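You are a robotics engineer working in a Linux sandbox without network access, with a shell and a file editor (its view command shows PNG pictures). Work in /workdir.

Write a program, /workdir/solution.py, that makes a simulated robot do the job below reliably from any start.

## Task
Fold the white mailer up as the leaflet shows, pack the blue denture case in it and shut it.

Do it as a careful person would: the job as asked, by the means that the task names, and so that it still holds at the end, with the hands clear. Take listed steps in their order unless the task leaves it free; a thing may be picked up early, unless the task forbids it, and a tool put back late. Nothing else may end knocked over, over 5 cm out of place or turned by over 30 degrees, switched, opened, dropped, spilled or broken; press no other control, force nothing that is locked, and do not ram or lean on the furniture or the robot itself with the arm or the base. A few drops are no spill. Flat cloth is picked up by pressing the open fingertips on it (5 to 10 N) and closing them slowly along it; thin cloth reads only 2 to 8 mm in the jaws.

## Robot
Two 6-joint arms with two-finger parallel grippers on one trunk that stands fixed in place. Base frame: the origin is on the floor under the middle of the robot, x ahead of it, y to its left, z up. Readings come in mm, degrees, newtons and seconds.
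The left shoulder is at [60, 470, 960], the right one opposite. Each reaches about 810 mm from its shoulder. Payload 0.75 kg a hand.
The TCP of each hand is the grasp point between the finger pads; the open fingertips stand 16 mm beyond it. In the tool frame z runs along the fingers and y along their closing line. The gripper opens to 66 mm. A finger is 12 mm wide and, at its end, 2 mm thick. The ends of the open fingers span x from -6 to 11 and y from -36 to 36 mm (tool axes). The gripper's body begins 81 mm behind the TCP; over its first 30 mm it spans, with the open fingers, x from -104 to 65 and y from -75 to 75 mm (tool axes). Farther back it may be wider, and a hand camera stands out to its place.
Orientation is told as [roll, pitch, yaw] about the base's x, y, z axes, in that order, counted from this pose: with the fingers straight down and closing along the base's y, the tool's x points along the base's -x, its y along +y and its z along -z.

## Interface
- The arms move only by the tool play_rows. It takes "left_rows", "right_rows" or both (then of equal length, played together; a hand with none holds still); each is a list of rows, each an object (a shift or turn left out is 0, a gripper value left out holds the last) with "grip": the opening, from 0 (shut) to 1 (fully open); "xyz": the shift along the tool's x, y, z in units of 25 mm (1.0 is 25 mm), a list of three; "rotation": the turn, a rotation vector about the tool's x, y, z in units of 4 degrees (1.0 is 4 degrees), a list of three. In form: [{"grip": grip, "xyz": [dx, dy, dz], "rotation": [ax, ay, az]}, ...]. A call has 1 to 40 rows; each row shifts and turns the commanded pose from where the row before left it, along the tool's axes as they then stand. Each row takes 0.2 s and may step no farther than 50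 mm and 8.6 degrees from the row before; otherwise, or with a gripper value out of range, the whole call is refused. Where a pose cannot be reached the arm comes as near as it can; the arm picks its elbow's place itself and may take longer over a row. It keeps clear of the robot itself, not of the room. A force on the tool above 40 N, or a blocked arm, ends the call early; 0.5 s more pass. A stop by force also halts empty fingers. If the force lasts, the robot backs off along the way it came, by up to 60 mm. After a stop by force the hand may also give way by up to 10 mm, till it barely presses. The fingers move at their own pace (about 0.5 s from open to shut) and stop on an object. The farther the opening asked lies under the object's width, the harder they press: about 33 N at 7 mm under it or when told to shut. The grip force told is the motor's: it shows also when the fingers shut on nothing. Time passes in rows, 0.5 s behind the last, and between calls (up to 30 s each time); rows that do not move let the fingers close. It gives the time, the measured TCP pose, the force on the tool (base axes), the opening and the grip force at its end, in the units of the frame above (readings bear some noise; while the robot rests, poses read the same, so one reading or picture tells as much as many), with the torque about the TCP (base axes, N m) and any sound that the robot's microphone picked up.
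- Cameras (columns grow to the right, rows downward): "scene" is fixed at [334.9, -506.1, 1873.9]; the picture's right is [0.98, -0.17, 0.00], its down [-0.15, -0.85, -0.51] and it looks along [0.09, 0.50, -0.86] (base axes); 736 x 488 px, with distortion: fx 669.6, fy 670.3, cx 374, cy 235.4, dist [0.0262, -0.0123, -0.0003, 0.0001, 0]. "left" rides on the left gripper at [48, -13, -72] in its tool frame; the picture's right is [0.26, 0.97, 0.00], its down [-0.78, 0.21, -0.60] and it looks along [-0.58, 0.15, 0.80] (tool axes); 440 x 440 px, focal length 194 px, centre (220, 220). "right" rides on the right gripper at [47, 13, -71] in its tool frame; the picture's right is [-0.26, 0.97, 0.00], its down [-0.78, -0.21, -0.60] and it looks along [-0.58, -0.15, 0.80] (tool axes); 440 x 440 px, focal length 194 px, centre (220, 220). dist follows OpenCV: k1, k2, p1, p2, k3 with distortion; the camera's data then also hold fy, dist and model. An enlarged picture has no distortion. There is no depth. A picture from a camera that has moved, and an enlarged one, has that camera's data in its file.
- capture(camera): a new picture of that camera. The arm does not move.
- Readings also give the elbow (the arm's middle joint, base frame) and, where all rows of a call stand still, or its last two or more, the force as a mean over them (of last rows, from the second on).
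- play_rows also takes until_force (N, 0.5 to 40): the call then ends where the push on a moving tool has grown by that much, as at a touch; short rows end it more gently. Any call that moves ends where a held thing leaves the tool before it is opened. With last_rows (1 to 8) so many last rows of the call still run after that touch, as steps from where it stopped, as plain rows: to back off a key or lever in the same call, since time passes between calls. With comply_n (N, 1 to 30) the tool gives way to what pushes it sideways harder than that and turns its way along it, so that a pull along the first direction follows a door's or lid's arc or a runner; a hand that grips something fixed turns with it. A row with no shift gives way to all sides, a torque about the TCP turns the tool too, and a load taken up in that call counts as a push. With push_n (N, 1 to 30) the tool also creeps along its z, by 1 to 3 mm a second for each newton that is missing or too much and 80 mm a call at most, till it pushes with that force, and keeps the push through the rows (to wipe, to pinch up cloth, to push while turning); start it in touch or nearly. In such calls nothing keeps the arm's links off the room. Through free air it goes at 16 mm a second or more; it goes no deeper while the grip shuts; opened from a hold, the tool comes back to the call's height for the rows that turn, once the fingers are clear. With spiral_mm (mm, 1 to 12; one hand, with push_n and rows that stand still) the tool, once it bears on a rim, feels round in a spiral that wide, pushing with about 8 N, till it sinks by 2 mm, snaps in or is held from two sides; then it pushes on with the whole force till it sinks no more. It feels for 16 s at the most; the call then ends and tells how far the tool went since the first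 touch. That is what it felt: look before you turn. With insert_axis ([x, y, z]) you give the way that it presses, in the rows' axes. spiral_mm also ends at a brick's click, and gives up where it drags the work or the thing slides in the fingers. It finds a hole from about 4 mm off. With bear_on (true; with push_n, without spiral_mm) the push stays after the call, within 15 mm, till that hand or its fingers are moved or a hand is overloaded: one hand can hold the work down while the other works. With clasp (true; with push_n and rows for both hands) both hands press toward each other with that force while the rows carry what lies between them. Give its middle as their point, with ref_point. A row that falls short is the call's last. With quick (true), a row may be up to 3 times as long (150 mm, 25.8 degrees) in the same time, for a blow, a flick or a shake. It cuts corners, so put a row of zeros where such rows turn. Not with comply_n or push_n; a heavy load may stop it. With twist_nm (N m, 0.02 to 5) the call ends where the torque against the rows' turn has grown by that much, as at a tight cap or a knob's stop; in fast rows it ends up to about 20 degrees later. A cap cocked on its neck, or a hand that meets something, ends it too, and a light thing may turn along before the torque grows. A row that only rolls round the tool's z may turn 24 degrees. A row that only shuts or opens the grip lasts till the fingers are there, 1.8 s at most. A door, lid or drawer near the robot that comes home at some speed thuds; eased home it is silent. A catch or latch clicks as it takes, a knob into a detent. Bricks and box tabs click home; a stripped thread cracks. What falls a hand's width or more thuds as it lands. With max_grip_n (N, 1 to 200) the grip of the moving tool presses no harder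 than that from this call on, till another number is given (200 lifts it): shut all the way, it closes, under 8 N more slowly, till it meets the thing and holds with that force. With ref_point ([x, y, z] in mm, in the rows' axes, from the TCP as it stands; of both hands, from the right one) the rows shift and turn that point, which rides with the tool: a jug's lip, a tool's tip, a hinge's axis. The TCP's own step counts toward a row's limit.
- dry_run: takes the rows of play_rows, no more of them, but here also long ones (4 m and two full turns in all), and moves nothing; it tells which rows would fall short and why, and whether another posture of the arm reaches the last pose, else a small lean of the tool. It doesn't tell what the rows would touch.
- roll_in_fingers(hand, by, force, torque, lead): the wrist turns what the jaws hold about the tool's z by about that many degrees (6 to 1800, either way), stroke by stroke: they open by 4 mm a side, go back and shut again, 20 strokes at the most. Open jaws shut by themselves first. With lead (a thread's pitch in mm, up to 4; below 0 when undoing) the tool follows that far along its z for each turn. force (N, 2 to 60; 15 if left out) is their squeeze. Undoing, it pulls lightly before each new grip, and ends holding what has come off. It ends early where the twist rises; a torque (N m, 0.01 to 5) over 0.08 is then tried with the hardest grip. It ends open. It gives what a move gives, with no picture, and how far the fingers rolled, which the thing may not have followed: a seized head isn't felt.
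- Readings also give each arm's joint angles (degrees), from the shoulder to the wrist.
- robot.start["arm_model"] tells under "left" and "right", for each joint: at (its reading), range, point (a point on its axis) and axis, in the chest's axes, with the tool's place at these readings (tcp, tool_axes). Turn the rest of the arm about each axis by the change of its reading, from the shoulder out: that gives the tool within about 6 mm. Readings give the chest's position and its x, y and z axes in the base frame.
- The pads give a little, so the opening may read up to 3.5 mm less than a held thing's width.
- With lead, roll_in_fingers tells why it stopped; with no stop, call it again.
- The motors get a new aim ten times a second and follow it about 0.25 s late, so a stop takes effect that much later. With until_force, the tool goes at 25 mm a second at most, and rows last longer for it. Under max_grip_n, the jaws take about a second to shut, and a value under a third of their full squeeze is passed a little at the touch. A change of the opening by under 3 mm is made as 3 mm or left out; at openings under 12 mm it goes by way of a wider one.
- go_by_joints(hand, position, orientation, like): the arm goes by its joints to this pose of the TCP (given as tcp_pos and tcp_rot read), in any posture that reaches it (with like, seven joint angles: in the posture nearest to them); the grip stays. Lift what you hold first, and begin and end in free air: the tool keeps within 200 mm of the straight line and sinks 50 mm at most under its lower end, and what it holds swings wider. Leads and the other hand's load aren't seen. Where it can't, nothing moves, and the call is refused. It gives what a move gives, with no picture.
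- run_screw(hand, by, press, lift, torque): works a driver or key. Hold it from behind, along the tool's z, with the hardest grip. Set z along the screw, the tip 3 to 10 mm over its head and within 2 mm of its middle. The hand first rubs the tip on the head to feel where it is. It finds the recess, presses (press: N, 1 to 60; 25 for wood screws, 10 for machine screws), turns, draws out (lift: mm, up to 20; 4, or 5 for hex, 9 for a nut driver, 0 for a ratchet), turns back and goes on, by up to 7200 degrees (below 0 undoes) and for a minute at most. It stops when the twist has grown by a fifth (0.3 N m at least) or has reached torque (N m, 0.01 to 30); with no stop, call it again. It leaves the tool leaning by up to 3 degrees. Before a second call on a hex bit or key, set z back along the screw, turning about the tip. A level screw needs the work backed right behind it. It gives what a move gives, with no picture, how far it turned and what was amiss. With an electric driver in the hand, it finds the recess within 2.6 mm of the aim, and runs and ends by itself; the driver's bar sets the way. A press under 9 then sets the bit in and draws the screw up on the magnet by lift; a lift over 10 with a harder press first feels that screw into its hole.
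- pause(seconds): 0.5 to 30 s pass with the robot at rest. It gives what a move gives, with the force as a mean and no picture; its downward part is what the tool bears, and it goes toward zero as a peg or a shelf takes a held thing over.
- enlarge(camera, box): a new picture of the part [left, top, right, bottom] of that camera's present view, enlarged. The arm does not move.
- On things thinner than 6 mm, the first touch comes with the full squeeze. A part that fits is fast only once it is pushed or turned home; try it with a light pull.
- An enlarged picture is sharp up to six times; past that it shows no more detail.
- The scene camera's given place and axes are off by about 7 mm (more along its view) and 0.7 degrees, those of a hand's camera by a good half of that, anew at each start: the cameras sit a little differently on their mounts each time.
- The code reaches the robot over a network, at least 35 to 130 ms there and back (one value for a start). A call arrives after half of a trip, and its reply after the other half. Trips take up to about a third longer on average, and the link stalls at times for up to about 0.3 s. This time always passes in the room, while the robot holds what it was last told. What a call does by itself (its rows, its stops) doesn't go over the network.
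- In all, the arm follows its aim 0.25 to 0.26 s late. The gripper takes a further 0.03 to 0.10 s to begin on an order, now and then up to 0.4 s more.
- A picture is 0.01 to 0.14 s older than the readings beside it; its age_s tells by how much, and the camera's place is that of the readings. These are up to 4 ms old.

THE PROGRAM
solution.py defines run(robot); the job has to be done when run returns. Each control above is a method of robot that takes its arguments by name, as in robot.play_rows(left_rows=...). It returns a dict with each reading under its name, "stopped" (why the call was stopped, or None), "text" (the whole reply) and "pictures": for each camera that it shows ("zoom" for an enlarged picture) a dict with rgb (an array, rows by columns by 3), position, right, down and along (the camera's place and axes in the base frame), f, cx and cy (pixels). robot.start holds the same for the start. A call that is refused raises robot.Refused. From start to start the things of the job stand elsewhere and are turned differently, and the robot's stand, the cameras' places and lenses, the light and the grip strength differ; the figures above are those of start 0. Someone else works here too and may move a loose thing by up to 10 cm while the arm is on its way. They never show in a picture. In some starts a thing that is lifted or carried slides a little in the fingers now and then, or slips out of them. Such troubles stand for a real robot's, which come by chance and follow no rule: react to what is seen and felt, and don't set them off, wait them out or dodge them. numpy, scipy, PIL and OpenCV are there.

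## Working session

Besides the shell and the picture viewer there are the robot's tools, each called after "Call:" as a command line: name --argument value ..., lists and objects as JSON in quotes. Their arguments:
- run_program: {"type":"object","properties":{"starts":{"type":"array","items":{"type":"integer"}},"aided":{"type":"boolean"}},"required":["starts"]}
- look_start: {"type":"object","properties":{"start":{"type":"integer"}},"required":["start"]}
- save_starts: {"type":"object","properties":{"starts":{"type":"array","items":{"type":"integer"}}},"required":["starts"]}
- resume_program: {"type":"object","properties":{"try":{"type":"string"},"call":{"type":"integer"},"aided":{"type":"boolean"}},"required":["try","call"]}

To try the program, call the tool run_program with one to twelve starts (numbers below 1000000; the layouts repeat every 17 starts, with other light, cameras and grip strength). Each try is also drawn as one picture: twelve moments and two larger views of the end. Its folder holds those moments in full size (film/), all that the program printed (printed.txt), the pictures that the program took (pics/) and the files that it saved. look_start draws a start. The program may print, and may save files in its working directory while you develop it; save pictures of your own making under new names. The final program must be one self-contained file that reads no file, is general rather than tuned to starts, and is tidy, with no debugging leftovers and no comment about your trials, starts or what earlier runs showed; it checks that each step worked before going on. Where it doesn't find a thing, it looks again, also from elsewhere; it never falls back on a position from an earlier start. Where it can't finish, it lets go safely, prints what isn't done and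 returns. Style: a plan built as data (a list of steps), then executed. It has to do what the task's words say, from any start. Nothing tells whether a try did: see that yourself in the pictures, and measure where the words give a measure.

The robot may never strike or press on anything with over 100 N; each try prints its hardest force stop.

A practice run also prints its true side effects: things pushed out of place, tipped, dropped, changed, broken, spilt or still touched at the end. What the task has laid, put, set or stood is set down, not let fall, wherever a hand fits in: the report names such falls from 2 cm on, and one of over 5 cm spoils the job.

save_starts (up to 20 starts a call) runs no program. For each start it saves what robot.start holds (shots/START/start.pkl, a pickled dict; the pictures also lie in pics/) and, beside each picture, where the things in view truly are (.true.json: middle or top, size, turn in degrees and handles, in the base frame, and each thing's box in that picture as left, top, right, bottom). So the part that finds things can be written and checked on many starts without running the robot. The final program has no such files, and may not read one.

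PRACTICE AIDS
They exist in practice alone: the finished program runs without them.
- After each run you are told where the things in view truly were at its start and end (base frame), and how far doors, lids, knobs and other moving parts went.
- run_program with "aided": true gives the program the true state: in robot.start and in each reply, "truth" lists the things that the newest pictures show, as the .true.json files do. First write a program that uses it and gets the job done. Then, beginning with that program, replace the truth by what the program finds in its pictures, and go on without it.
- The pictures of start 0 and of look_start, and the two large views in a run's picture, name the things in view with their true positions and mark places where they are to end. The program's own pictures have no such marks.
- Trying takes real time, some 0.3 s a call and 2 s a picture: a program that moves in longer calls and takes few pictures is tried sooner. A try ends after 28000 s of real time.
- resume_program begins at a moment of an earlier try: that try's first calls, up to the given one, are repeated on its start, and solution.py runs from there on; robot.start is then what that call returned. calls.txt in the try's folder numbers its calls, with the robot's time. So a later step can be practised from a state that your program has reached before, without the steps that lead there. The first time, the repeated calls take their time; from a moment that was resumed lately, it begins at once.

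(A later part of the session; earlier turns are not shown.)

```bash
cd /workdir && sed -n 1,300p src/h_steps.py
```

```text
# ---------------------------------------------------------------- sliding things into place

def dragging(tools, force):
    """Way points that press down and lean against the friction of what is slid along."""
    return [Way(b, force * (0.3 * unit(b[:3, 3] - a[:3, 3] + 1e-6) - UP), pace=99.0) for a, b in zip(tools, tools[1:])]


def slide_blank(bench, goal):
    """One stroke of both hands toward a goal."""
    start = bench.box
    end, hands = bench.room.blank_stroke(start, bench.room.blank_route(start, goal)[1])
    poses = between(start, end, int(max(1, np.max(np.divide(gap(start, end), (10, 3))))))
    tools = {hand: [touching(place(at, (*spot, CARD)), axes) for at in poses] for hand, (spot, axes) in hands.items()}
    for hand in HANDS:
        bench.press(hand, tools[hand][0], 6)
    bench.rig.follow_together({hand: dragging(tools[hand], 6) for hand in HANDS}, 3, 3)
    bench.box = end
    for hand in HANDS:
        bench.unpress(hand)


def confirm_case(bench, hand):
    case = bench.case
    if not bench.see_case(bench.eyes.hand_view(hand)):
        raise Failure("the case is not where it was")
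    turned = wrap(2 * (bearing(bench.case[:, 0]) - bearing(case[:, 0]))) / 2
    bench.case = level(*bench.case[:3, 3], bearing(case[:, 0]) + turned)
    if gap(case, bench.case)[0] > 8 or abs(turned) > 12:
        raise Failure("the case has been moved")


def slide_case(bench, goal, tall=None):
    start = bench.case
    _, (first, *_), hand = bench.room.case_stroke(start, goal, tall)
    bench.press(hand, first, 8, 38.0, lambda: confirm_case(bench, hand))
    poses = between(start, goal, int(max(2, np.max(np.divide(gap(start, goal), (8, 4))))))
    bench.rig.follow(hand, dragging([at @ inverse(start) @ first for at in poses], 8), 3)
    bench.unpress(hand)


def clear_case(bench):
    slide_case(bench, bench.room.case_parking(bench.case, bench.box), box_points(bench.box, bench.angles))


# ---------------------------------------------------------------- the front and back walls

def fold_front(bench):
    """The wall overhangs the bench's edge: one finger comes up under it and bends it well past upright."""
    bench.press("left", bench.resting((-26, 14, CARD), (-40, 34, 0)), 20)
    spot, low, high = (35, -90), (128, 53, 100), (127, 53, 104)
    ways = bench.arc("front", spot, ["front"], [Key((0,), low, 36), Key((15,), low, 36, 3), Key((140,), high, 36, 4)], -1)
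    bench.approach("right", ways[0].tool, [(30, -40, 90), (20, -35, -3), (0, 0, -6)], 36, fingertip(-1, 36))
    bench.expect({"front": 80})
    bench.rig.follow("right", ways, 3, 4)
    bench.wait(14)
    bench.rig.move("right", *bench.arc("front", spot, ["front"], [Key((140,), high, 36), Key((78,), high, 36)], -1))
    bench.withdraw("right", [(5, -20, 8), (20, -30, 80)])
    bench.unpress("left")


def raise_back(bench):
    """The blank is tipped by its front wall, so that a finger gets under the lid and lifts it."""
    bench.grip("right", bench.on_front_wall(24, bench.angles["front"], -5, 1))
    bench.look()
    spot, low, high = (-56, 152), (-24, 60, -92), (-42, 60, -30)
    ways = bench.arc("lid", spot, ["back"], [Key((7,), low, 60), Key((15,), low, 60, 0.5), Key((86,), high, 60, 1.5)], 1)
    under, out = bench.at((*spot, 5), attitude(*low), fingertip(1, 60)), -turn_z(low[0])[:, 0]
    stops = [bench.shifted(under, offset) for offset in (100 * out + (0, 0, 70), 75 * out + (0, 0, 3))]
    tips = [bench.tipped((-1, 0, 0), np.array([0.0, 251.0, 0.0]), degrees) for degrees in (0, 5, 10, 15)]
    bench.carry("right", tips[1:], 0.6)
    bench.travel("left", stops[0], 60, fingertip(1, 60))
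    bench.busy.add("left")
    bench.rig.move("left", Way(stops[1]))
    bench.rig.settle("left")
    bench.rig.move("left", Way(under, pace=12.0))
    bench.carry("right", tips[2::-1], 0.6)
    bench.ungrip("right", rest=False)
    bench.press("right", bench.resting((45, -2, CARD), (120, 23, 120)), 20)
    bench.expect({"back": 47})
    bench.bent.add("lid")
    bench.rig.follow("left", ways, 3, 4)
    bench.wait(10)
    bench.rig.move("left", *bench.arc("lid", spot, ["back"], [Key((86,), high, 60), Key((40,), part_way(low, high, 0.4), 60)], 1))
    away = bench.backward(bench.rig.arms["left"].aimed)
    bench.withdraw("left", [75 * away, 90 * away + (0, 0, 40)])
    bench.unpress("right")


def fold_back(bench):
    bench.press("right", bench.resting((165, 20, CARD), (128, 38, 0)), 22)
    spot, low, high = (-48, 158), (-41, 67, -14), (-43, 45, -18)
    first = min(bench.angles["back"] - 3, 55)
    ways = bench.arc("lid", spot, ["back"], [Key((first,), low), Key((60,), low, 0, 1.5), Key((145,), high, 0, 2)])
    away = bench.backward(ways[0].tool)
    bench.approach("left", ways[0].tool, [110 * away + (-20, 0, 60), 90 * away + (0, 8, -6), (0, 8, -6)], 0)
    bench.expect({"back": 81})
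    bench.rig.follow("left", ways, 3, 4)
    bench.wait(14)
    bench.rig.move("left", *bench.arc("lid", spot, ["back"], [Key((145,), high), Key((76,), part_way(low, high, 0.2))]))
    bench.withdraw("left", [(-20, 15, 0), (-110, 30, 70)])
    bench.unpress("right")


def front_hold(bench, hand):
    side = SIDE[hand]
    return bench.on_front_wall(30 * side, bench.angles["front"], -15 * side, side)


def carry_to(bench, goal):
    """One hand draws the mailer to a place by its front wall."""
    def spare(hand):
        tool = inverse(bench.box) @ front_hold(bench, hand)
        postures = [easy_posture(hand, at @ tool) for at in (raised(bench.box, 80), bench.box, goal)]
        return min(12.0, *(-99.0 if q is None else room(hand, q, goal[2, 3]) for q in postures))

    hand = max(("right", "left"), key=spare)
    bench.grip(hand, front_hold(bench, hand))
    bench.look()
    bench.carry(hand, [raised(at, 1.5) for at in between(bench.box, goal, 5)] + [goal])
    bench.ungrip(hand)


# ---------------------------------------------------------------- the ears and the side walls

EARS = {  # the spot pushed, three attitudes on the way, and the offsets for coming and for going
    "back": ((111, 76), ((195, 45, 28), (180, 50, 40), (172, 56, 55)), ((60, 15, 90), (30, 8, 15), (0, 4, 0)), (70, -10, 90)),
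    "front": ((109, -80), ((172, 40, 180), (180, 40, 180), (186, 40, 180)), ((30, -15, 70), (0, -4, 0)), (40, -10, 70)),
}


def fold_ear(bench, hand, wall):
    ear = f"{hand} {wall} ear"
    spot, attitudes, coming, going = EARS[wall]
    spot, (a, b, c) = sided(spot, hand), (sided_attitude(angles, hand) for angles in attitudes)
    ways = bench.arc(ear, spot, [ear], [Key((-4,), a), Key((12,), a, 0, 1), Key((85,), b, 0, 1.5), Key((152,), c, 0, 2)])
    bench.approach(hand, ways[0].tool, [sided(offset, hand) for offset in coming], 0)
    bench.expect({ear: 90, "back": bench.angles["back"]})
    bench.rig.follow(hand, ways, 2, 4)
    bench.wait(8)
    bench.rig.move(hand, *bench.arc(ear, spot, [ear], [Key((152,), c), Key((85,), b), Key((76,), b)]))
    bench.withdraw(hand, [sided((20, 0, 15), hand), sided(going, hand)])


def fold_ears(bench, hand):
    bench.grip(OTHER[hand], front_hold(bench, OTHER[hand]))
    bench.bear(OTHER[hand], 10)
    for wall in EARS:
        if not ear_in(bench, hand, wall):
            bench.look()
            fold_ear(bench, hand, wall)
    bench.ungrip(OTHER[hand])


def ear_in(bench, hand, wall):
    return bench.angles[f"{hand} {wall} ear"] > 72


def nudge_back(bench, hand):
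    """The back wall has crept outward; pushed upright again, it brings its ears down to the floor."""
    angles = sided_attitude((220, 50, 60), hand)
    ways = bench.arc(hand + " wing", sided((92, 142), hand), ["back"], [Key((58,), angles), Key((93,), angles, 0, 0.5)])
    bench.approach(hand, ways[0].tool, [sided((60, -10, 50), hand), sided((30, 0, 15), hand), (0, 0, 0)], 0)
    bench.rig.move(hand, *ways)
    bench.expect({"back": 82})
    bench.withdraw(hand, [(0, 20, 0), sided((50, 15, 20), hand)], rest=False)


ROLLING = ((182, 46, 13), (187, 36, -59), (147, 24, -118), (137, 22, -138), (121, 18, -149), (100, 15, -170))


def rolling_ways(bench, hand):
    """One finger raises the side wall and rolls it over the ears, while the other opens to straddle it."""
    a, b, c, d, e, f = (sided_attitude(angles, hand) for angles in ROLLING)
    keys = [Key((17, 6, 6), a, 0, 0.3), Key((88, 10, 8), b, 0, 0.7, -10), Key((90, 20, 10), part_way(b, c, 0.4), 0, 1.4, -14),
            Key((90, 55, 12), c, 66, 2.0, -16), Key((90, 92, 14), d, 66, 3.0, -16), Key((90, 90, 26), d, 66, 1.5, -6),
            Key((90, 90, 45), e, 62, 1.5, -2), Key((90, 90, 72), f, 38, 1.5, 2), Key((90, 88, 77), f, 36, 1.5, 10)]
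    creases = side_creases(hand)
    return bench.arc(creases[2], sided((171, -5), hand), creases, keys, -SIDE[hand])


def gathering_ways(bench, hand):
    """For a rolled wall that has sprung out: one finger pushes it upright, and the other comes down on its inner part."""
    wide, e, f = (sided_attitude(angles, hand) for angles in ((146, 32, -122), *ROLLING[4:]))
    outer = hand + " outer"
    keys = [Key((bench.angles[outer] - 9,), wide, 66, 0, 10), Key((90,), wide, 66, 1.5, 6), Key((90,), part_way(wide, e, 0.5), 50, 1),
            Key((90,), e, 46, 0.5, -8), Key((90,), f, 36, 0, -23)]
    return bench.arc(outer, sided((114, -5), hand), [outer], keys, SIDE[hand])


def get_under_side(bench, hand):
    """The mailer is tipped by its front wall, so that a finger gets under the flat side wall."""
    side, holder = SIDE[hand], OTHER[hand]
    first = rolling_ways(bench, hand)[0].tool
    stops = [bench.shifted(first, sided(offset, hand)) for offset in ((60, 5, 50), (45, 5, -2), (-3, 0, -2))]
    tips = [bench.tipped((-0.7, -side, 0), sided((-FLOOR_X, FLOOR_Y, 0), hand), degrees) for degrees in (0, 5, 10, 16)]
    bench.carry(holder, tips[1:])
    bench.travel(hand, stops[0], 0, fingertip(-side, 0))
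    bench.busy.add(hand)
    bench.rig.move(hand, Way(stops[1]), Way(stops[2], pace=15.0))
    bench.rig.settle(hand)
    bench.carry(holder, tips[2::-1])
    bench.bear(holder, 15)
    if bench.angles[hand + " outer"] < 15:
        bench.angles.update(zip(side_creases(hand), (15, 7, 6)))
    bench.look()


def pinch_side(bench, hand):
    """The fingers that straddle the rolled wall pinch it upright, which leads its tab over the floor to the slot.
    Then they rock inward, so that the inner finger draws the tab down into it."""
    rig, arm, side = bench.rig, bench.rig.arms[hand], SIDE[hand]
    tool = inverse(bench.box) @ arm.aimed

    def pinch(lean, height):
        return bench.at((74.5 * side, place(tool, TIP)[1], height), turn((0, -side, 0), lean) @ tool[:3, :3])

    for height in (14, 10):
        rig.move(hand, Way(pinch(-3, height), opening=36), Way(pinch(-3, height), opening=0), *[Way(pinch(-3, height))] * 4)
        if arm.width < 12.5:
            break
    for lean in (-3, 1, 5, 8, 10):
        if not has_clicked(bench, hand):
            rig.move(hand, *[Way(pinch(lean, height), -13 * UP)] * 2)
    last = arm.aimed
    rig.move(hand, *[Way(last, -4 * UP)] * 2, Way(last, -4 * UP, opening=30), Way(last), Way(pinch(0, height + 3)))
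    bench.withdraw(hand, [70 * bench.backward(tool)])


def has_clicked(bench, hand):
    return bench.rig.clicks > bench.clicks_before[hand]


def roll_side(bench, hand):
    holder, bench.clicks_before[hand] = OTHER[hand], bench.rig.clicks
    bench.pressed.discard(hand)
    if bench.angles["back"] < 80:
        bench.bear(holder, 10)
        nudge_back(bench, hand)
        bench.bear(holder, 0)
    if bench.angles[hand + " top"] + bench.angles[hand + " inner"] < 60:
        get_under_side(bench, hand)
        ways = rolling_ways(bench, hand)
    else:
        bench.bear(holder, 15)
        bench.look()
        ways = gathering_ways(bench, hand)
        away = bench.backward(ways[0].tool)
        bench.approach(hand, ways[0].tool, [90 * away, 5 * away], 66, fingertip(SIDE[hand], 66))
    bench.expect({**dict(zip(side_creases(hand), LOCKED)), "back": 89})
    bench.rig.follow(hand, ways, 3, 3)
    pinch_side(bench, hand)
    bench.look()


def fold_side(bench, hand):
    side, holder = SIDE[hand], OTHER[hand]
    bench.grip(holder, bench.on_front_wall(-40 * side, bench.angles["front"], 21 * side, -side, 35))
    bench.angles["front"] = 89
    bench.rig.move(holder, Way(bench.on_front_wall(-40 * side, 89, 21 * side, -side, 35)))
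    if not is_locked(bench.angles, hand):
        roll_side(bench, hand)
    if is_locked(bench.angles, hand):
        press_top(bench, hand)
        leave_top(bench, hand)
    bench.ungrip(holder)


def press_top(bench, hand):
    """Lay the shut fingers across a side wall's top and press on it, harder and harder until its tab has clicked home."""
    rig, side, axes = bench.rig, SIDE[hand], attitude(*sided_attitude((172, 50, 0), hand))
    edges = (finger_edges(0, 0, np.arange(0, 40, 0.5)) - TIP) @ axes.T + (62 * side, -16, 0)
    top = bench.at((62 * side, -16, 56.3 - edges[np.abs(side * edges[:, 0] - 75) < 5, 2].min()), axes)
    bench.approach(hand, top, [sided((20, 0, 50), hand), (0, 0, 8)], 0)
    push = bench.box[:3, :3] @ (-0.2 * side, 0, -1)
    extra = rig.lean(hand, top, 17 * push)
    for force in (21, 25, 29):
        if not has_clicked(bench, hand):
            rig.move(hand, *[Way(top, force * push + extra)] * 3)
    bench.pressed.add(hand)


def leave_top(bench, hand):
    bench.withdraw(hand, [(0, 0, 0), (0, 0, 10), sided((30, 0, 50), hand)])


# ---------------------------------------------------------------- the tuck, the case and the wings

def on_tuck(bench, lid, tuck):
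    frame, sway = bench.frame("tuck", lid=lid, tuck=tuck), np.radians(60)
    axes = aim(frame[:3, :3] @ (-np.sin(sway), -np.cos(sway), 0), -frame[:3, 2])
    return Way(bench.at(place(frame, (42, TUCK_Y + 23, CARD / 2)), axes), pace=12.0)


def fold_tuck(bench):
    press_top(bench, "right")
    leave_top(bench, "right")
    bench.look()
    press_top(bench, "left")
```

```bash
cd /workdir && sed -n 300,570p src/h_steps.py; cat src/f_room.py
```

```text
    press_top(bench, "left")
    bench.look()
    start = bench.angles["lid"], bench.angles["tuck"]
    bench.grip("right", on_tuck(bench, *start).tool, 40, 30)
    bench.expect({"tuck": 66})
    bench.angles["lid"] = -10
    bench.rig.follow("right", [on_tuck(bench, *part_way(start, (-29, 120), t)) for t in np.linspace(0, 1, 15)], 3, 4)
    bench.wait(8)
    bench.rig.move("right", *(on_tuck(bench, *part_way((-29, 120), (-14, 68), t)) for t in np.linspace(0, 1, 7)))
    bench.ungrip("right", 30, 60)
    leave_top(bench, "left")


def grip_on_case(lean, height, roll=180):
    """The tool's pose in the case's frame, with the fingers on its long sides and their tips at a height."""
    axes = attitude(90, lean, roll)
    return pose(axes, height * UP - axes @ TIP)


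CASE_GRIP = grip_on_case(25, 13)
CASE_MIDDLE = np.array([0.0, 3.5])
INTO_BOX = ((105, -17, 69), (0, -17, 66), (0, -2, 33), (0, 3, CARD))


def can_carry(bench, cases, grip, tall):
    """Whether the right hand can take the case through some poses in one smooth move, clear of the mailer."""
    poses = [at for a, b in zip(cases, cases[1:]) for at in between(a, b, 4)]
    postures = [easy_posture("right", at @ grip) for at in poses]
    if any(q is None for q in postures) or np.abs(np.diff(postures, axis=0)).max() > 60:
        return False
    return all(room("right", q, bench.room.height + 20) > 2 and hand_gap(at @ grip, tall) > 10
               and (np.abs(place(inverse(at), tall) - (0, 0, 14)) > (34, 45, 20)).any(1).all() for q, at in zip(postures, poses))


def way_to_box(bench, case, tall):
    """Poses by which the case is carried round the lid to the box's right wall; None if it cannot be taken as it lies."""
    x, y, height = INTO_BOX[0]
    corner = bench.box @ level(np.clip(place(inverse(bench.box), case[:3, 3])[0] - 10, x, 170), 5, height, 0)
    for flip in (0, 180):
        start = slid(case, (0, 0, flip))
        cases = [start, raised(start, height), corner, bench.box @ level(x, y, height, 0)]
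        if can_carry(bench, cases, CASE_GRIP, tall):
            return cases
    return None


def lifting_grip(bench, case, goal, tall):
    """A grip by which the case can be lifted over to another pose on the bench; None if there is none."""
    grips = (level(0, 0, 0, flip) @ grip_on_case(lean, 13, roll) for lean in (20, 8, 35) for roll in (0, 180) for flip in (0, 180))
    return next((grip for grip in grips if can_carry(bench, [raised(case, 80), case, goal, raised(goal, 80)], grip, tall)), None)


def packing_places(bench):
    """The nearest poses on the bench from which the case can surely be packed."""
    room_, case, tall = bench.room, bench.case, box_points(bench.box, bench.angles)
    free = np.minimum(room_.free, clearance(room_.chart, blank_cover(room_.chart, [bench.box], ["floor", "back"])))
    turned = slid(case, (0, 0, wrap(2 * (bearing(bench.box[:, 0]) - bearing(case[:, 0]))) / 2))
    places = sorted(((effort + 6 * room_.crowding(free, [case, at], CASE_RING, 10), at)
                     for at, spare, effort in room_.case_places(turned, free, (0,)) if spare > 16 and in_reach(at, 110)),
                    key=lambda option: option[0])
    errors = ((0, 0, 0), (6, 6, 6), (-6, -6, -6), (6, -6, 6), (-6, 6, -6))
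    return list(islice((at for _, at in places if all(way_to_box(bench, slid(at, error), tall) for error in errors)), 40))[::3]


def fetch_case(bench):
    """Lifts or slides the case to where it can be packed from; if need be, the mailer first makes way for the hand."""
    case, goals = bench.case, packing_places(bench)
    for shift in (0, 50, 100, 150):
        aside = slid(bench.box, (-shift, 0, 0))
        tall = box_points(aside, bench.angles)
        lifts = ((lift_case, goal, lifting_grip(bench, case, goal, tall)) for goal in goals)
        moved = (pose(case[:3, :3], goal[:3, 3]) for goal in goals if gap(case, goal)[0] > 25)
        slides = ((slide_case, goal, tall if bench.room.case_stroke(case, goal, tall)[0] > 2 else None) for goal in moved)
        for action, goal, means in (option for options in (lifts, slides) for option in options if option[2] is not None):
            if shift:
                carry_to(bench, aside)
                bench.look()
            return action(bench, goal, means)
    raise Failure("the case cannot be brought within reach")


def holds_case(bench, hand):
    arm = bench.rig.arms[hand]
    return arm.opening == 0 and abs(arm.width - CASE_WIDTH) < 4


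def check_hold(bench, hand="right"):
    if not holds_case(bench, hand):
        raise Failure("the case is not in the fingers")


def take_case(bench, grip):
    """The right hand looks at the case from above and grips it; gives the tool's pose."""
    bench.travel("right", raised(bench.case @ grip, 80), 66)
    confirm_case(bench, "right")
    rig, pick = bench.rig, bench.case @ grip
    bench.busy.add("right")
    rig.move("right", Way(raised(pick, 30)))
    rig.settle("right")
    rig.move("right", Way(pick, pace=10.0))
    rig.move("right", Way(pick, opening=0), *[Way(pick)] * 5, max_grip_n=15)
    check_hold(bench)
    bench.taken_from = pick
    return pick


def set_case_down(bench, tool):
    check_hold(bench)
    bench.rig.settle("right")
    bench.rig.move("right", Way(raised(tool, 1), pace=8.0), Way(tool))
    if bench.rig.arms["right"].miss()[2] < -8 and tool is not bench.taken_from:
        raise Failure("the case has come down on something")
    bench.taken_from = None
    bench.rig.move("right", Way(tool, opening=66), Way(tool), Way(tool), max_grip_n=200)


def put_case_back(bench):
    tool, pick = bench.rig.arms["right"].aimed, bench.taken_from
    bench.rig.move("right", Way(raised(tool, max(0.0, pick[2, 3] + 70 - tool[2, 3]))), Way(raised(pick, 70)), Way(raised(pick, 25)))
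    set_case_down(bench, pick)


def lift_case(bench, goal, grip):
    pick = take_case(bench, grip)
    bench.rig.move("right", Way(raised(pick, 24), pace=12.0), Way(raised(goal @ grip, 24)))
    set_case_down(bench, goal @ grip)
    bench.withdraw("right", [(0, 0, 80)])


def pack_case(bench):
    cases = way_to_box(bench, bench.case, box_points(bench.box, bench.angles))
    if cases is None:
        return fetch_case(bench)
    pick = take_case(bench, inverse(bench.case) @ cases[0] @ CASE_GRIP)
    bench.rig.move("right", Way(raised(pick, INTO_BOX[0][2]), pace=15.0), Way(cases[2] @ CASE_GRIP))
    bench.look()
    *above, put = (bench.box @ level(*spot, 0) @ CASE_GRIP for spot in INTO_BOX)
    bench.rig.settle("right")
    bench.rig.move("right", *(Way(tool) for tool in above))
    set_case_down(bench, put)
    bench.withdraw("right", [(0, -12, 45), (0, -60, 70)])


def on_case(bench, hand):
    """Two fingertips come down over the packed case; gives the pose in which they touch its top."""
    middle = place(inverse(bench.box) @ bench.case, CASE_HEIGHT * UP)
    top = bench.resting(middle + (0, 2, 0), sided_attitude((102, 27, 180), hand), 30)
    bench.approach(hand, top, [sided((50, -75, 65), hand), sided((10, -30, 50), hand), (0, 0, 8)], 30)
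    return top


def leave_case(bench, hand):
    bench.withdraw(hand, [(0, 0, 0), (0, 0, 10), sided((10, -30, 40), hand), sided((50, -75, 55), hand)])


def centre_case(bench, spot):
    top = on_case(bench, "left")
    bench.rig.lean("left", top, -8 * UP)
    bench.rig.follow("left", dragging(between(top, bench.shifted(top, (*(CASE_MIDDLE - spot), 0)), 6), 8))
    leave_case(bench, "left")


def turning_grip(bench, angle, spot, rise=0.0, tilt=None):
    """The left hand's pose round the case when that is turned so far from lying across the box.
    The farther it is turned, the more the hand has to tilt away from the lid."""
    tilt = 7 * np.sin(np.radians(angle)) ** 6 if tilt is None else tilt
    case = pose(turn((1, 0, 0), tilt) @ turn_z(angle), (*spot, CARD + 26 * np.sin(np.radians(tilt)) + rise))
    return bench.box @ case @ grip_on_case(12, 18)


def turn_case(bench):
    """The case goes in across the box, for want of room. Here it is turned to lie along it, clear of the tuck."""
    rig, case = bench.rig, inverse(bench.box) @ bench.case
    spot, angle = case[:2, 3], wrap(2 * bearing(case[:, 0])) / 2
    if abs(spot[0]) > 16 or abs(angle) > 78:
        return centre_case(bench, spot)
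    first, last = (max(angle, -33), 96) if angle > -53 else (min(angle, -73), -92)
    bench.approach("left", turning_grip(bench, first, spot - (0, 8), 10, 20), [(-20, -70, 55), (0, -27, 20), (0, 0, 0)], 0)
    over, take = turning_grip(bench, first, spot, 15), turning_grip(bench, first, spot)
    rig.move("left", Way(over, pace=8.0), Way(over, opening=66), Way(over), Way(over))
    rig.settle("left")
    rig.move("left", Way(take, pace=8.0))
    rig.move("left", Way(take, opening=0), *[Way(take)] * 5, max_grip_n=15)
    check_hold(bench, "left")
    rig.follow("left", [Way(turning_grip(bench, first + share * (last - first), part_way(spot, (7, 9), min(1, 2 * share)), 2))
                        for share in np.linspace(0, 1, 13)], 4, 1)
    down, up = turning_grip(bench, last, (7, 8.5), -0.5), turning_grip(bench, last, (7, 4), 14, 9)
    rig.move("left", Way(down), Way(down))
    rig.move("left", Way(down, opening=63), Way(down), Way(down), max_grip_n=200)
    rig.move("left", Way(turning_grip(bench, last, (7, 7.5), 7, 8), pace=5.0), Way(up, pace=5.0), Way(up), Way(up, opening=0),
             Way(up), Way(turning_grip(bench, last, (7, -3), 10, 20)))
    bench.withdraw("left", [(0, -27, 20), (-20, -70, 55)])


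def fold_wing(bench, hand):
    bench.rig.lean(OTHER[hand], on_case(bench, OTHER[hand]), -20 * UP)
    bench.look()
    wing, spot = hand + " wing", sided((102, 152), hand)
    a, b, c = (sided_attitude(angles, hand) for angles in ((185, 50, 47), (172, 50, 21), (163, 52, 35)))
    keys = [Key((-6, bench.angles["lid"]), a), Key((15, 0), a, 0, 1.5), Key((50, 2), part_way(a, b, 0.5), 0, 2),
            Key((90, -4), b, 0, 2), Key((146, -18), c, 0, 1.5)]
    ways = bench.arc(wing, spot, [wing, "lid"], keys)
    bench.approach(hand, ways[0].tool, [sided((70, 10, 40), hand), sided((40, 8, 15), hand), (0, 5, 0)], 0)
    bench.expect({wing: 86, "lid": -7})
    bench.rig.follow(hand, ways)
    bench.wait(8)
    bench.rig.move(hand, *bench.arc(wing, spot, [wing, "lid"], [Key((146, -18), c), Key((90, -14), b), Key((76, -14), b)]))
    bench.withdraw(hand, [sided((20, 0, 15), hand), sided((70, -10, 50), hand)])
    leave_case(bench, OTHER[hand])


# ---------------------------------------------------------------- shutting the lid

def cupping(lean):
    """The left hand's attitude over the lid: swayed to the left, and leaning toward the back."""
    axes = turn((1, 0, 0), lean) @ attitude(0, 20, 0)
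    heading, tilt = bearing(axes[:, 2]), np.degrees(np.arccos(-axes[2, 2]))
    return heading, tilt, bearing((attitude(heading, tilt, 0).T @ axes)[:, 0])


def cup(bench, x, key):
    """The front fingertip lies on the tuck and the rear one just off the lid; gives the way point and the lean."""
    (lid, tuck), (radius, clear) = key.angles, key.attitude
    frame = bench.frame("lid", lid=lid)
    front = place(bench.frame("tuck", lid=lid, tuck=tuck), (x, TUCK_Y + radius, 0))
    across = -clear - place(inverse(frame), front)[2]
    chord = across * frame[:3, 2] - np.sqrt(max(key.opening ** 2 - across ** 2, 0)) * frame[:3, 1]
    lean = max(4, np.degrees(np.arctan2(chord[2], chord[1]))) if lid > 5 else 5
    tool = bench.at(front + (0, 0, 2), attitude(*cupping(lean)), fingertip(-1, key.opening))
    return Way(tool, -key.force * bench.box[:3, :3] @ frame[:3, 1], 12.0, key.opening), lean


def hold_side(bench):
    axes = attitude(180, 37, 180)
    ends = (finger_edges(0, 30, np.zeros(1)) - TIP) @ axes.T
    top = bench.at((80, -22, 55) - ends[ends[:, 2] < ends[:, 2].min() + 0.01].mean(0), axes)
    bench.approach("right", top, [(50, -10, 40), (0, 0, 8)], 30)
    bench.rig.lean("right", top, bench.box[:3, :3] @ (-4, 0, -15))


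CUPPING = (((0, 76), (30, 5)), ((12, 110), (30, 5)), ((30, 117), (30, 4)), ((45, 119), (30, 2)), ((62, 118), (29, 1)),
           ((69, 112), (25, 0)), ((77, 100), (17, -1)))


def shut_lid(bench):
    """The open fingers cup the tuck and lead it in behind the front wall; then one presses the lid down."""
    hold_side(bench)
    bench.look()
    rig, x, lid, tuck = bench.rig, -12, bench.angles["lid"], bench.angles["tuck"]
    stages = [(angles, spots) for angles, spots in CUPPING if angles[0] > lid + 4] or CUPPING[-1:]
    keys = [Key((lid, tuck - 8), stages[0][1], 36)] + [Key(angles, spots, 36, 2) for angles, spots in stages]
    ways, leans = zip(*(cup(bench, x, key) for key in between_keys(keys)))
    bench.approach("left", ways[0].tool, [(0, -30, 30), (0, 0, 5)], 36, fingertip(-1, 36))
    bench.expect({"lid": 90, "tuck": 90})
    rig.follow("left", ways)
    spot = x, place(inverse(bench.box @ bench.frame("lid", lid=77)) @ ways[-1].tool, fingertip(1, 36))[1]
    rig.arms["left"].point = fingertip(1, 66)
    keys = [Key((angle,), cupping(leans[-1] - less), opening, 2)
            for angle, less, opening in ((78, 0, 36), (78, 3, 46), (78, 6, 56), (79, 8, 66))] + [Key((91,), cupping(6), 66, 4)]
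    ways = [bench.touch("lid", spot, {"lid": key.angles[0]}, key, 1) for key in between_keys(keys, 4)]
    rig.follow("left", ways, 2, 8)
    for force in (10, 18):
        rig.move("left", *[Way(ways[-1].tool, -force * UP)] * 3)
    bench.withdraw("left", [(0, 0, 0), (0, 0, 8), (0, 0, 38), (0, -30, 118)])
    bench.withdraw("right", [(0, 0, 0), (3, 0, 10), (50, -10, 40)])


# ---------------------------------------------------------------- making room on the bench

EDGE_INSET = 70.0  # the floor's middle lies this far in when the front wall overhangs the edge
WORK_INSET, WORK_YAW = 84.0, -80.0
CASE_RING = CASE_HULL[24:48:2] * (1, 1, 0)
BLANK_RING = RIM[::6]
DRAG_SPOTS = [(0, -20), (0, 80), (0, 175), (0, 228)] + [(s * x, y) for s in (-1, 1)
                                                        for x, y in ((105, 10), (165, 0), (45, 140), (88, 160), (98, 75))]


def between(a, b, count=8):
    return [blend(a, b, k / count) for k in range(count + 1)]


def in_reach(case, margin=0.0):
    """Whether the right hand can get at the case to slide it."""
    return np.linalg.norm((case[:3, 3] - SHOULDER["right"])[:2]) < 700 - margin


def touching(point, axes, opening=0.0):
    """The tool pose in which the lowest edge of the fingertips rests on a level surface at a point."""
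    low = ((finger_edges(0, opening, np.zeros(1)) - TIP) @ axes.T)[:, 2].min()
    return pose(axes, point - low * UP - axes @ TIP)


def best_pressing(hand, spots, turns, floor, tall=None, leans=(22, 34, 45, 53)):
    """The roomiest way for a hand to press along a row of spots while it turns with them: the room, and the tools."""
    best, radial = (-np.inf, None), bearing(spots[len(spots) // 2] - SHOULDER[hand]) - np.mean(turns)
    for lean in leans:
        for swing in (0, -25, 25, -50, 50):
            tools = [touching(spot, attitude(radial + swing + turned, lean, 0)) for spot, turned in zip(spots, turns)]
            postures = [easy_posture(hand, tool) for tool in tools]
            if all(q is not None for q in postures):
                least = min(room(hand, q, floor) for q in postures)
                if tall is not None:
                    least = min(least, min(hand_gap(tool, tall) for tool in tools) - 8)
                best = max(best, (min(least, 14) - 0.02 * (abs(swing) + lean), tools), key=lambda b: b[0])
        if best[0] > 11:
            break
    return best


class Room:
    """Where the bench ends and what else stands on it, and from that where the work is to be done."""

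    def __init__(self, scene, edge, blank, case):
        self.edge, self.height = edge, edge[2, 3]
        self.chart = chart = Chart(scene, self.height, 4.0)
        own = blank_cover(chart, [blank]).astype(np.uint8)
        shaded = np.vstack([CASE_HULL, CASE_HULL * (1.5, 1.35, 0)])
        cv2.fillConvexPoly(own, cv2.convexHull(chart.indices(
            scene.on_plane(scene.pixels(place(case, shaded)), self.height))), 1)
        steep = np.linalg.norm(cv2.GaussianBlur(chart.slope, (0, 0), 0.8), axis=2) > 0.05
        things = steep & (clearance(chart, own > 0) > 9) & (self.inset(chart.points) > 15) & (chart.cells[..., 0] > 270)
        self.free = clearance(chart, things & (clearance(chart, ~chart.seen) > 9))
        self.known = np.minimum(self.free, clearance(chart, ~chart.seen))
        self.overhang = max((edge @ level(along, EDGE_INSET, 0, 0) for along in np.arange(-900.0, 900.0, 5.0)),
                            key=lambda at: min(self.gap(self.free, at, BLANK_RING), 22) - 0.3 * abs(at[0, 3] - 370))
        self.work = level(*MIDDLE, self.height, WORK_YAW)
        self.work[:3, 3] += edge[:3, 1] * max(0.0, WORK_INSET - self.inset(self.work[:3, 3]))

    def inset(self, points):
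        return place(inverse(self.edge), points)[..., 1]

    def gap(self, distances, at, ring):
        return self.chart.at(distances, place(at, ring)).min()

    def crowding(self, distances, route, ring, wanted):
        """How much a thing that is slid along a route comes nearer to others than is wanted."""
        poses = [at for a, b in zip(route, route[1:]) for at in between(a, b)[1:]]
        return np.mean([max(0.0, wanted - self.gap(distances, at, ring)) ** 2 for at in poses])

    def route(self, distances, start, goal, ring, wanted):
        """Poses by which a thing is slid to a goal, round what is in its way."""
        chance, half = np.random.default_rng(0), blend(start, goal, 0.5)
        routes = [[start, goal]]
        if self.crowding(distances, routes[0], ring, wanted) > 4:
            routes += [[start, slid(half, chance.normal(0, (60, 60, 2 + gap(start, goal)[1] / 3))), goal] for _ in range(150)]

        def cost(route):
            length = sum(np.dot(gap(a, b), (1, 2)) for a, b in zip(route, route[1:]))
            off_bench = max(0.0, 60 - min(self.inset(at[:3, 3]) for at in route))
            return length + 8 * self.crowding(distances, route, ring, wanted) + 20 * off_bench

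        return min(routes, key=cost)

    def blank_route(self, blank, goal):
        return self.route(self.free, blank, goal, BLANK_RING, 14)

    def work_zone(self, blank):
        """Distances from all that the blank and the fingers will sweep over."""
        route = self.blank_route(blank, self.overhang)
        swept = blank_cover(self.chart, [at for a, b in zip(route, route[1:]) for at in between(a, b)])
        flat = [name for name in PANELS if name.endswith(("floor", "outer", "top", "inner"))]
        swept |= blank_cover(self.chart, between(self.overhang, self.work) + [slid(self.work, (90, 0, 0))], flat)
        return clearance(self.chart, swept)

    def case_stroke(self, start, goal, tall=None):
        """How best to slide the case from one pose to another: the room, the tools and the hand."""
        poses = between(start, goal, 2)
        spots = [at[:3, 3] + CASE_HEIGHT * UP for at in poses]
        turns = [wrap(bearing(at[:, 0]) - bearing(start[:, 0])) for at in poses]
        return max(((*best_pressing(hand, spots, turns, self.height + CASE_HEIGHT + 3, tall, (22, 34, 45)), hand)
                    for hand in HANDS), key=lambda option: option[0])

    def case_places(self, case, distances, turns=(0, -15, 15, -30, 30)):
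        """Poses near by where the case would stand free, each with its room and the effort of getting there."""
        near = (distances > 28) & (self.inset(self.chart.points) > 45) & (self.chart.cells[..., 0] > 300)
        for point in self.chart.points[::2, ::2][near[::2, ::2]]:
            far = np.linalg.norm(point - case[:3, 3])
            for turned in (t for t in turns if abs(t) < 0.3 * far + 1 and far < 330):
                at = pose(case[:3, :3] @ turn_z(turned), point)
                yield at, self.gap(distances, at, CASE_RING), far + abs(turned)

    def case_parking(self, case, blank):
        """Where to slide the case so that it is out of the way and can be fetched later."""
        zone = self.work_zone(blank)
        now = np.minimum(self.free, clearance(self.chart, blank_cover(self.chart, [blank])))
        places = sorted(((effort + 9 * max(0.0, 20 - spare), at) for at, spare, effort in
                         self.case_places(case, np.minimum(zone, self.known)) if spare > 6 and in_reach(at)), key=lambda p: p[0])
        options = []
        for cost, at in places[:400:2]:
            cost += 4 * self.crowding(now, [case, at], CASE_RING, 10)
            if not options or cost < min(options, key=lambda o: o[0])[0]:
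                least = self.case_stroke(case, at)[0]
                options += [(cost + 25 * max(0.0, 6 - least), at)] * bool(least > 0)
        if not options:
            raise Failure("there is no free place for the case")
        return min(options, key=lambda o: o[0])[1]

    def blank_stroke(self, blank, goal):
        """A stroke of both hands that takes the blank toward a goal: its end, and each hand's spot and tools."""
        for share in (1.0, 0.7, 0.5, 0.33, 0.2):
            poses = between(blank, blend(blank, goal, share), 4)
            tracks = {spot: np.array([place(at, (*spot, CARD)) for at in poses]) for spot in DRAG_SPOTS}
            tracks = {spot: track for spot, track in tracks.items() if self.inset(track).min() > 25}
            ways = {hand: {spot: best_pressing(hand, track, np.zeros(5), self.height + 15) for spot, track in tracks.items()}
                    for hand in HANDS}
            pairs = [(min(ways["left"][a][0], ways["right"][b][0], ((tracks[a] - tracks[b])[:, 1].min() - 110) / 4)
                      + 0.01 * np.linalg.norm(np.subtract(a, b)), a, b) for a in tracks for b in tracks]
            if pairs and max(pairs)[0] > 6:
                spots = dict(zip(HANDS, max(pairs)[1:]))
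                return poses[-1], {hand: (spot, ways[hand][spot][1][0][:3, :3]) for hand, spot in spots.items()}
        raise Failure("the hands cannot reach the blank")
```

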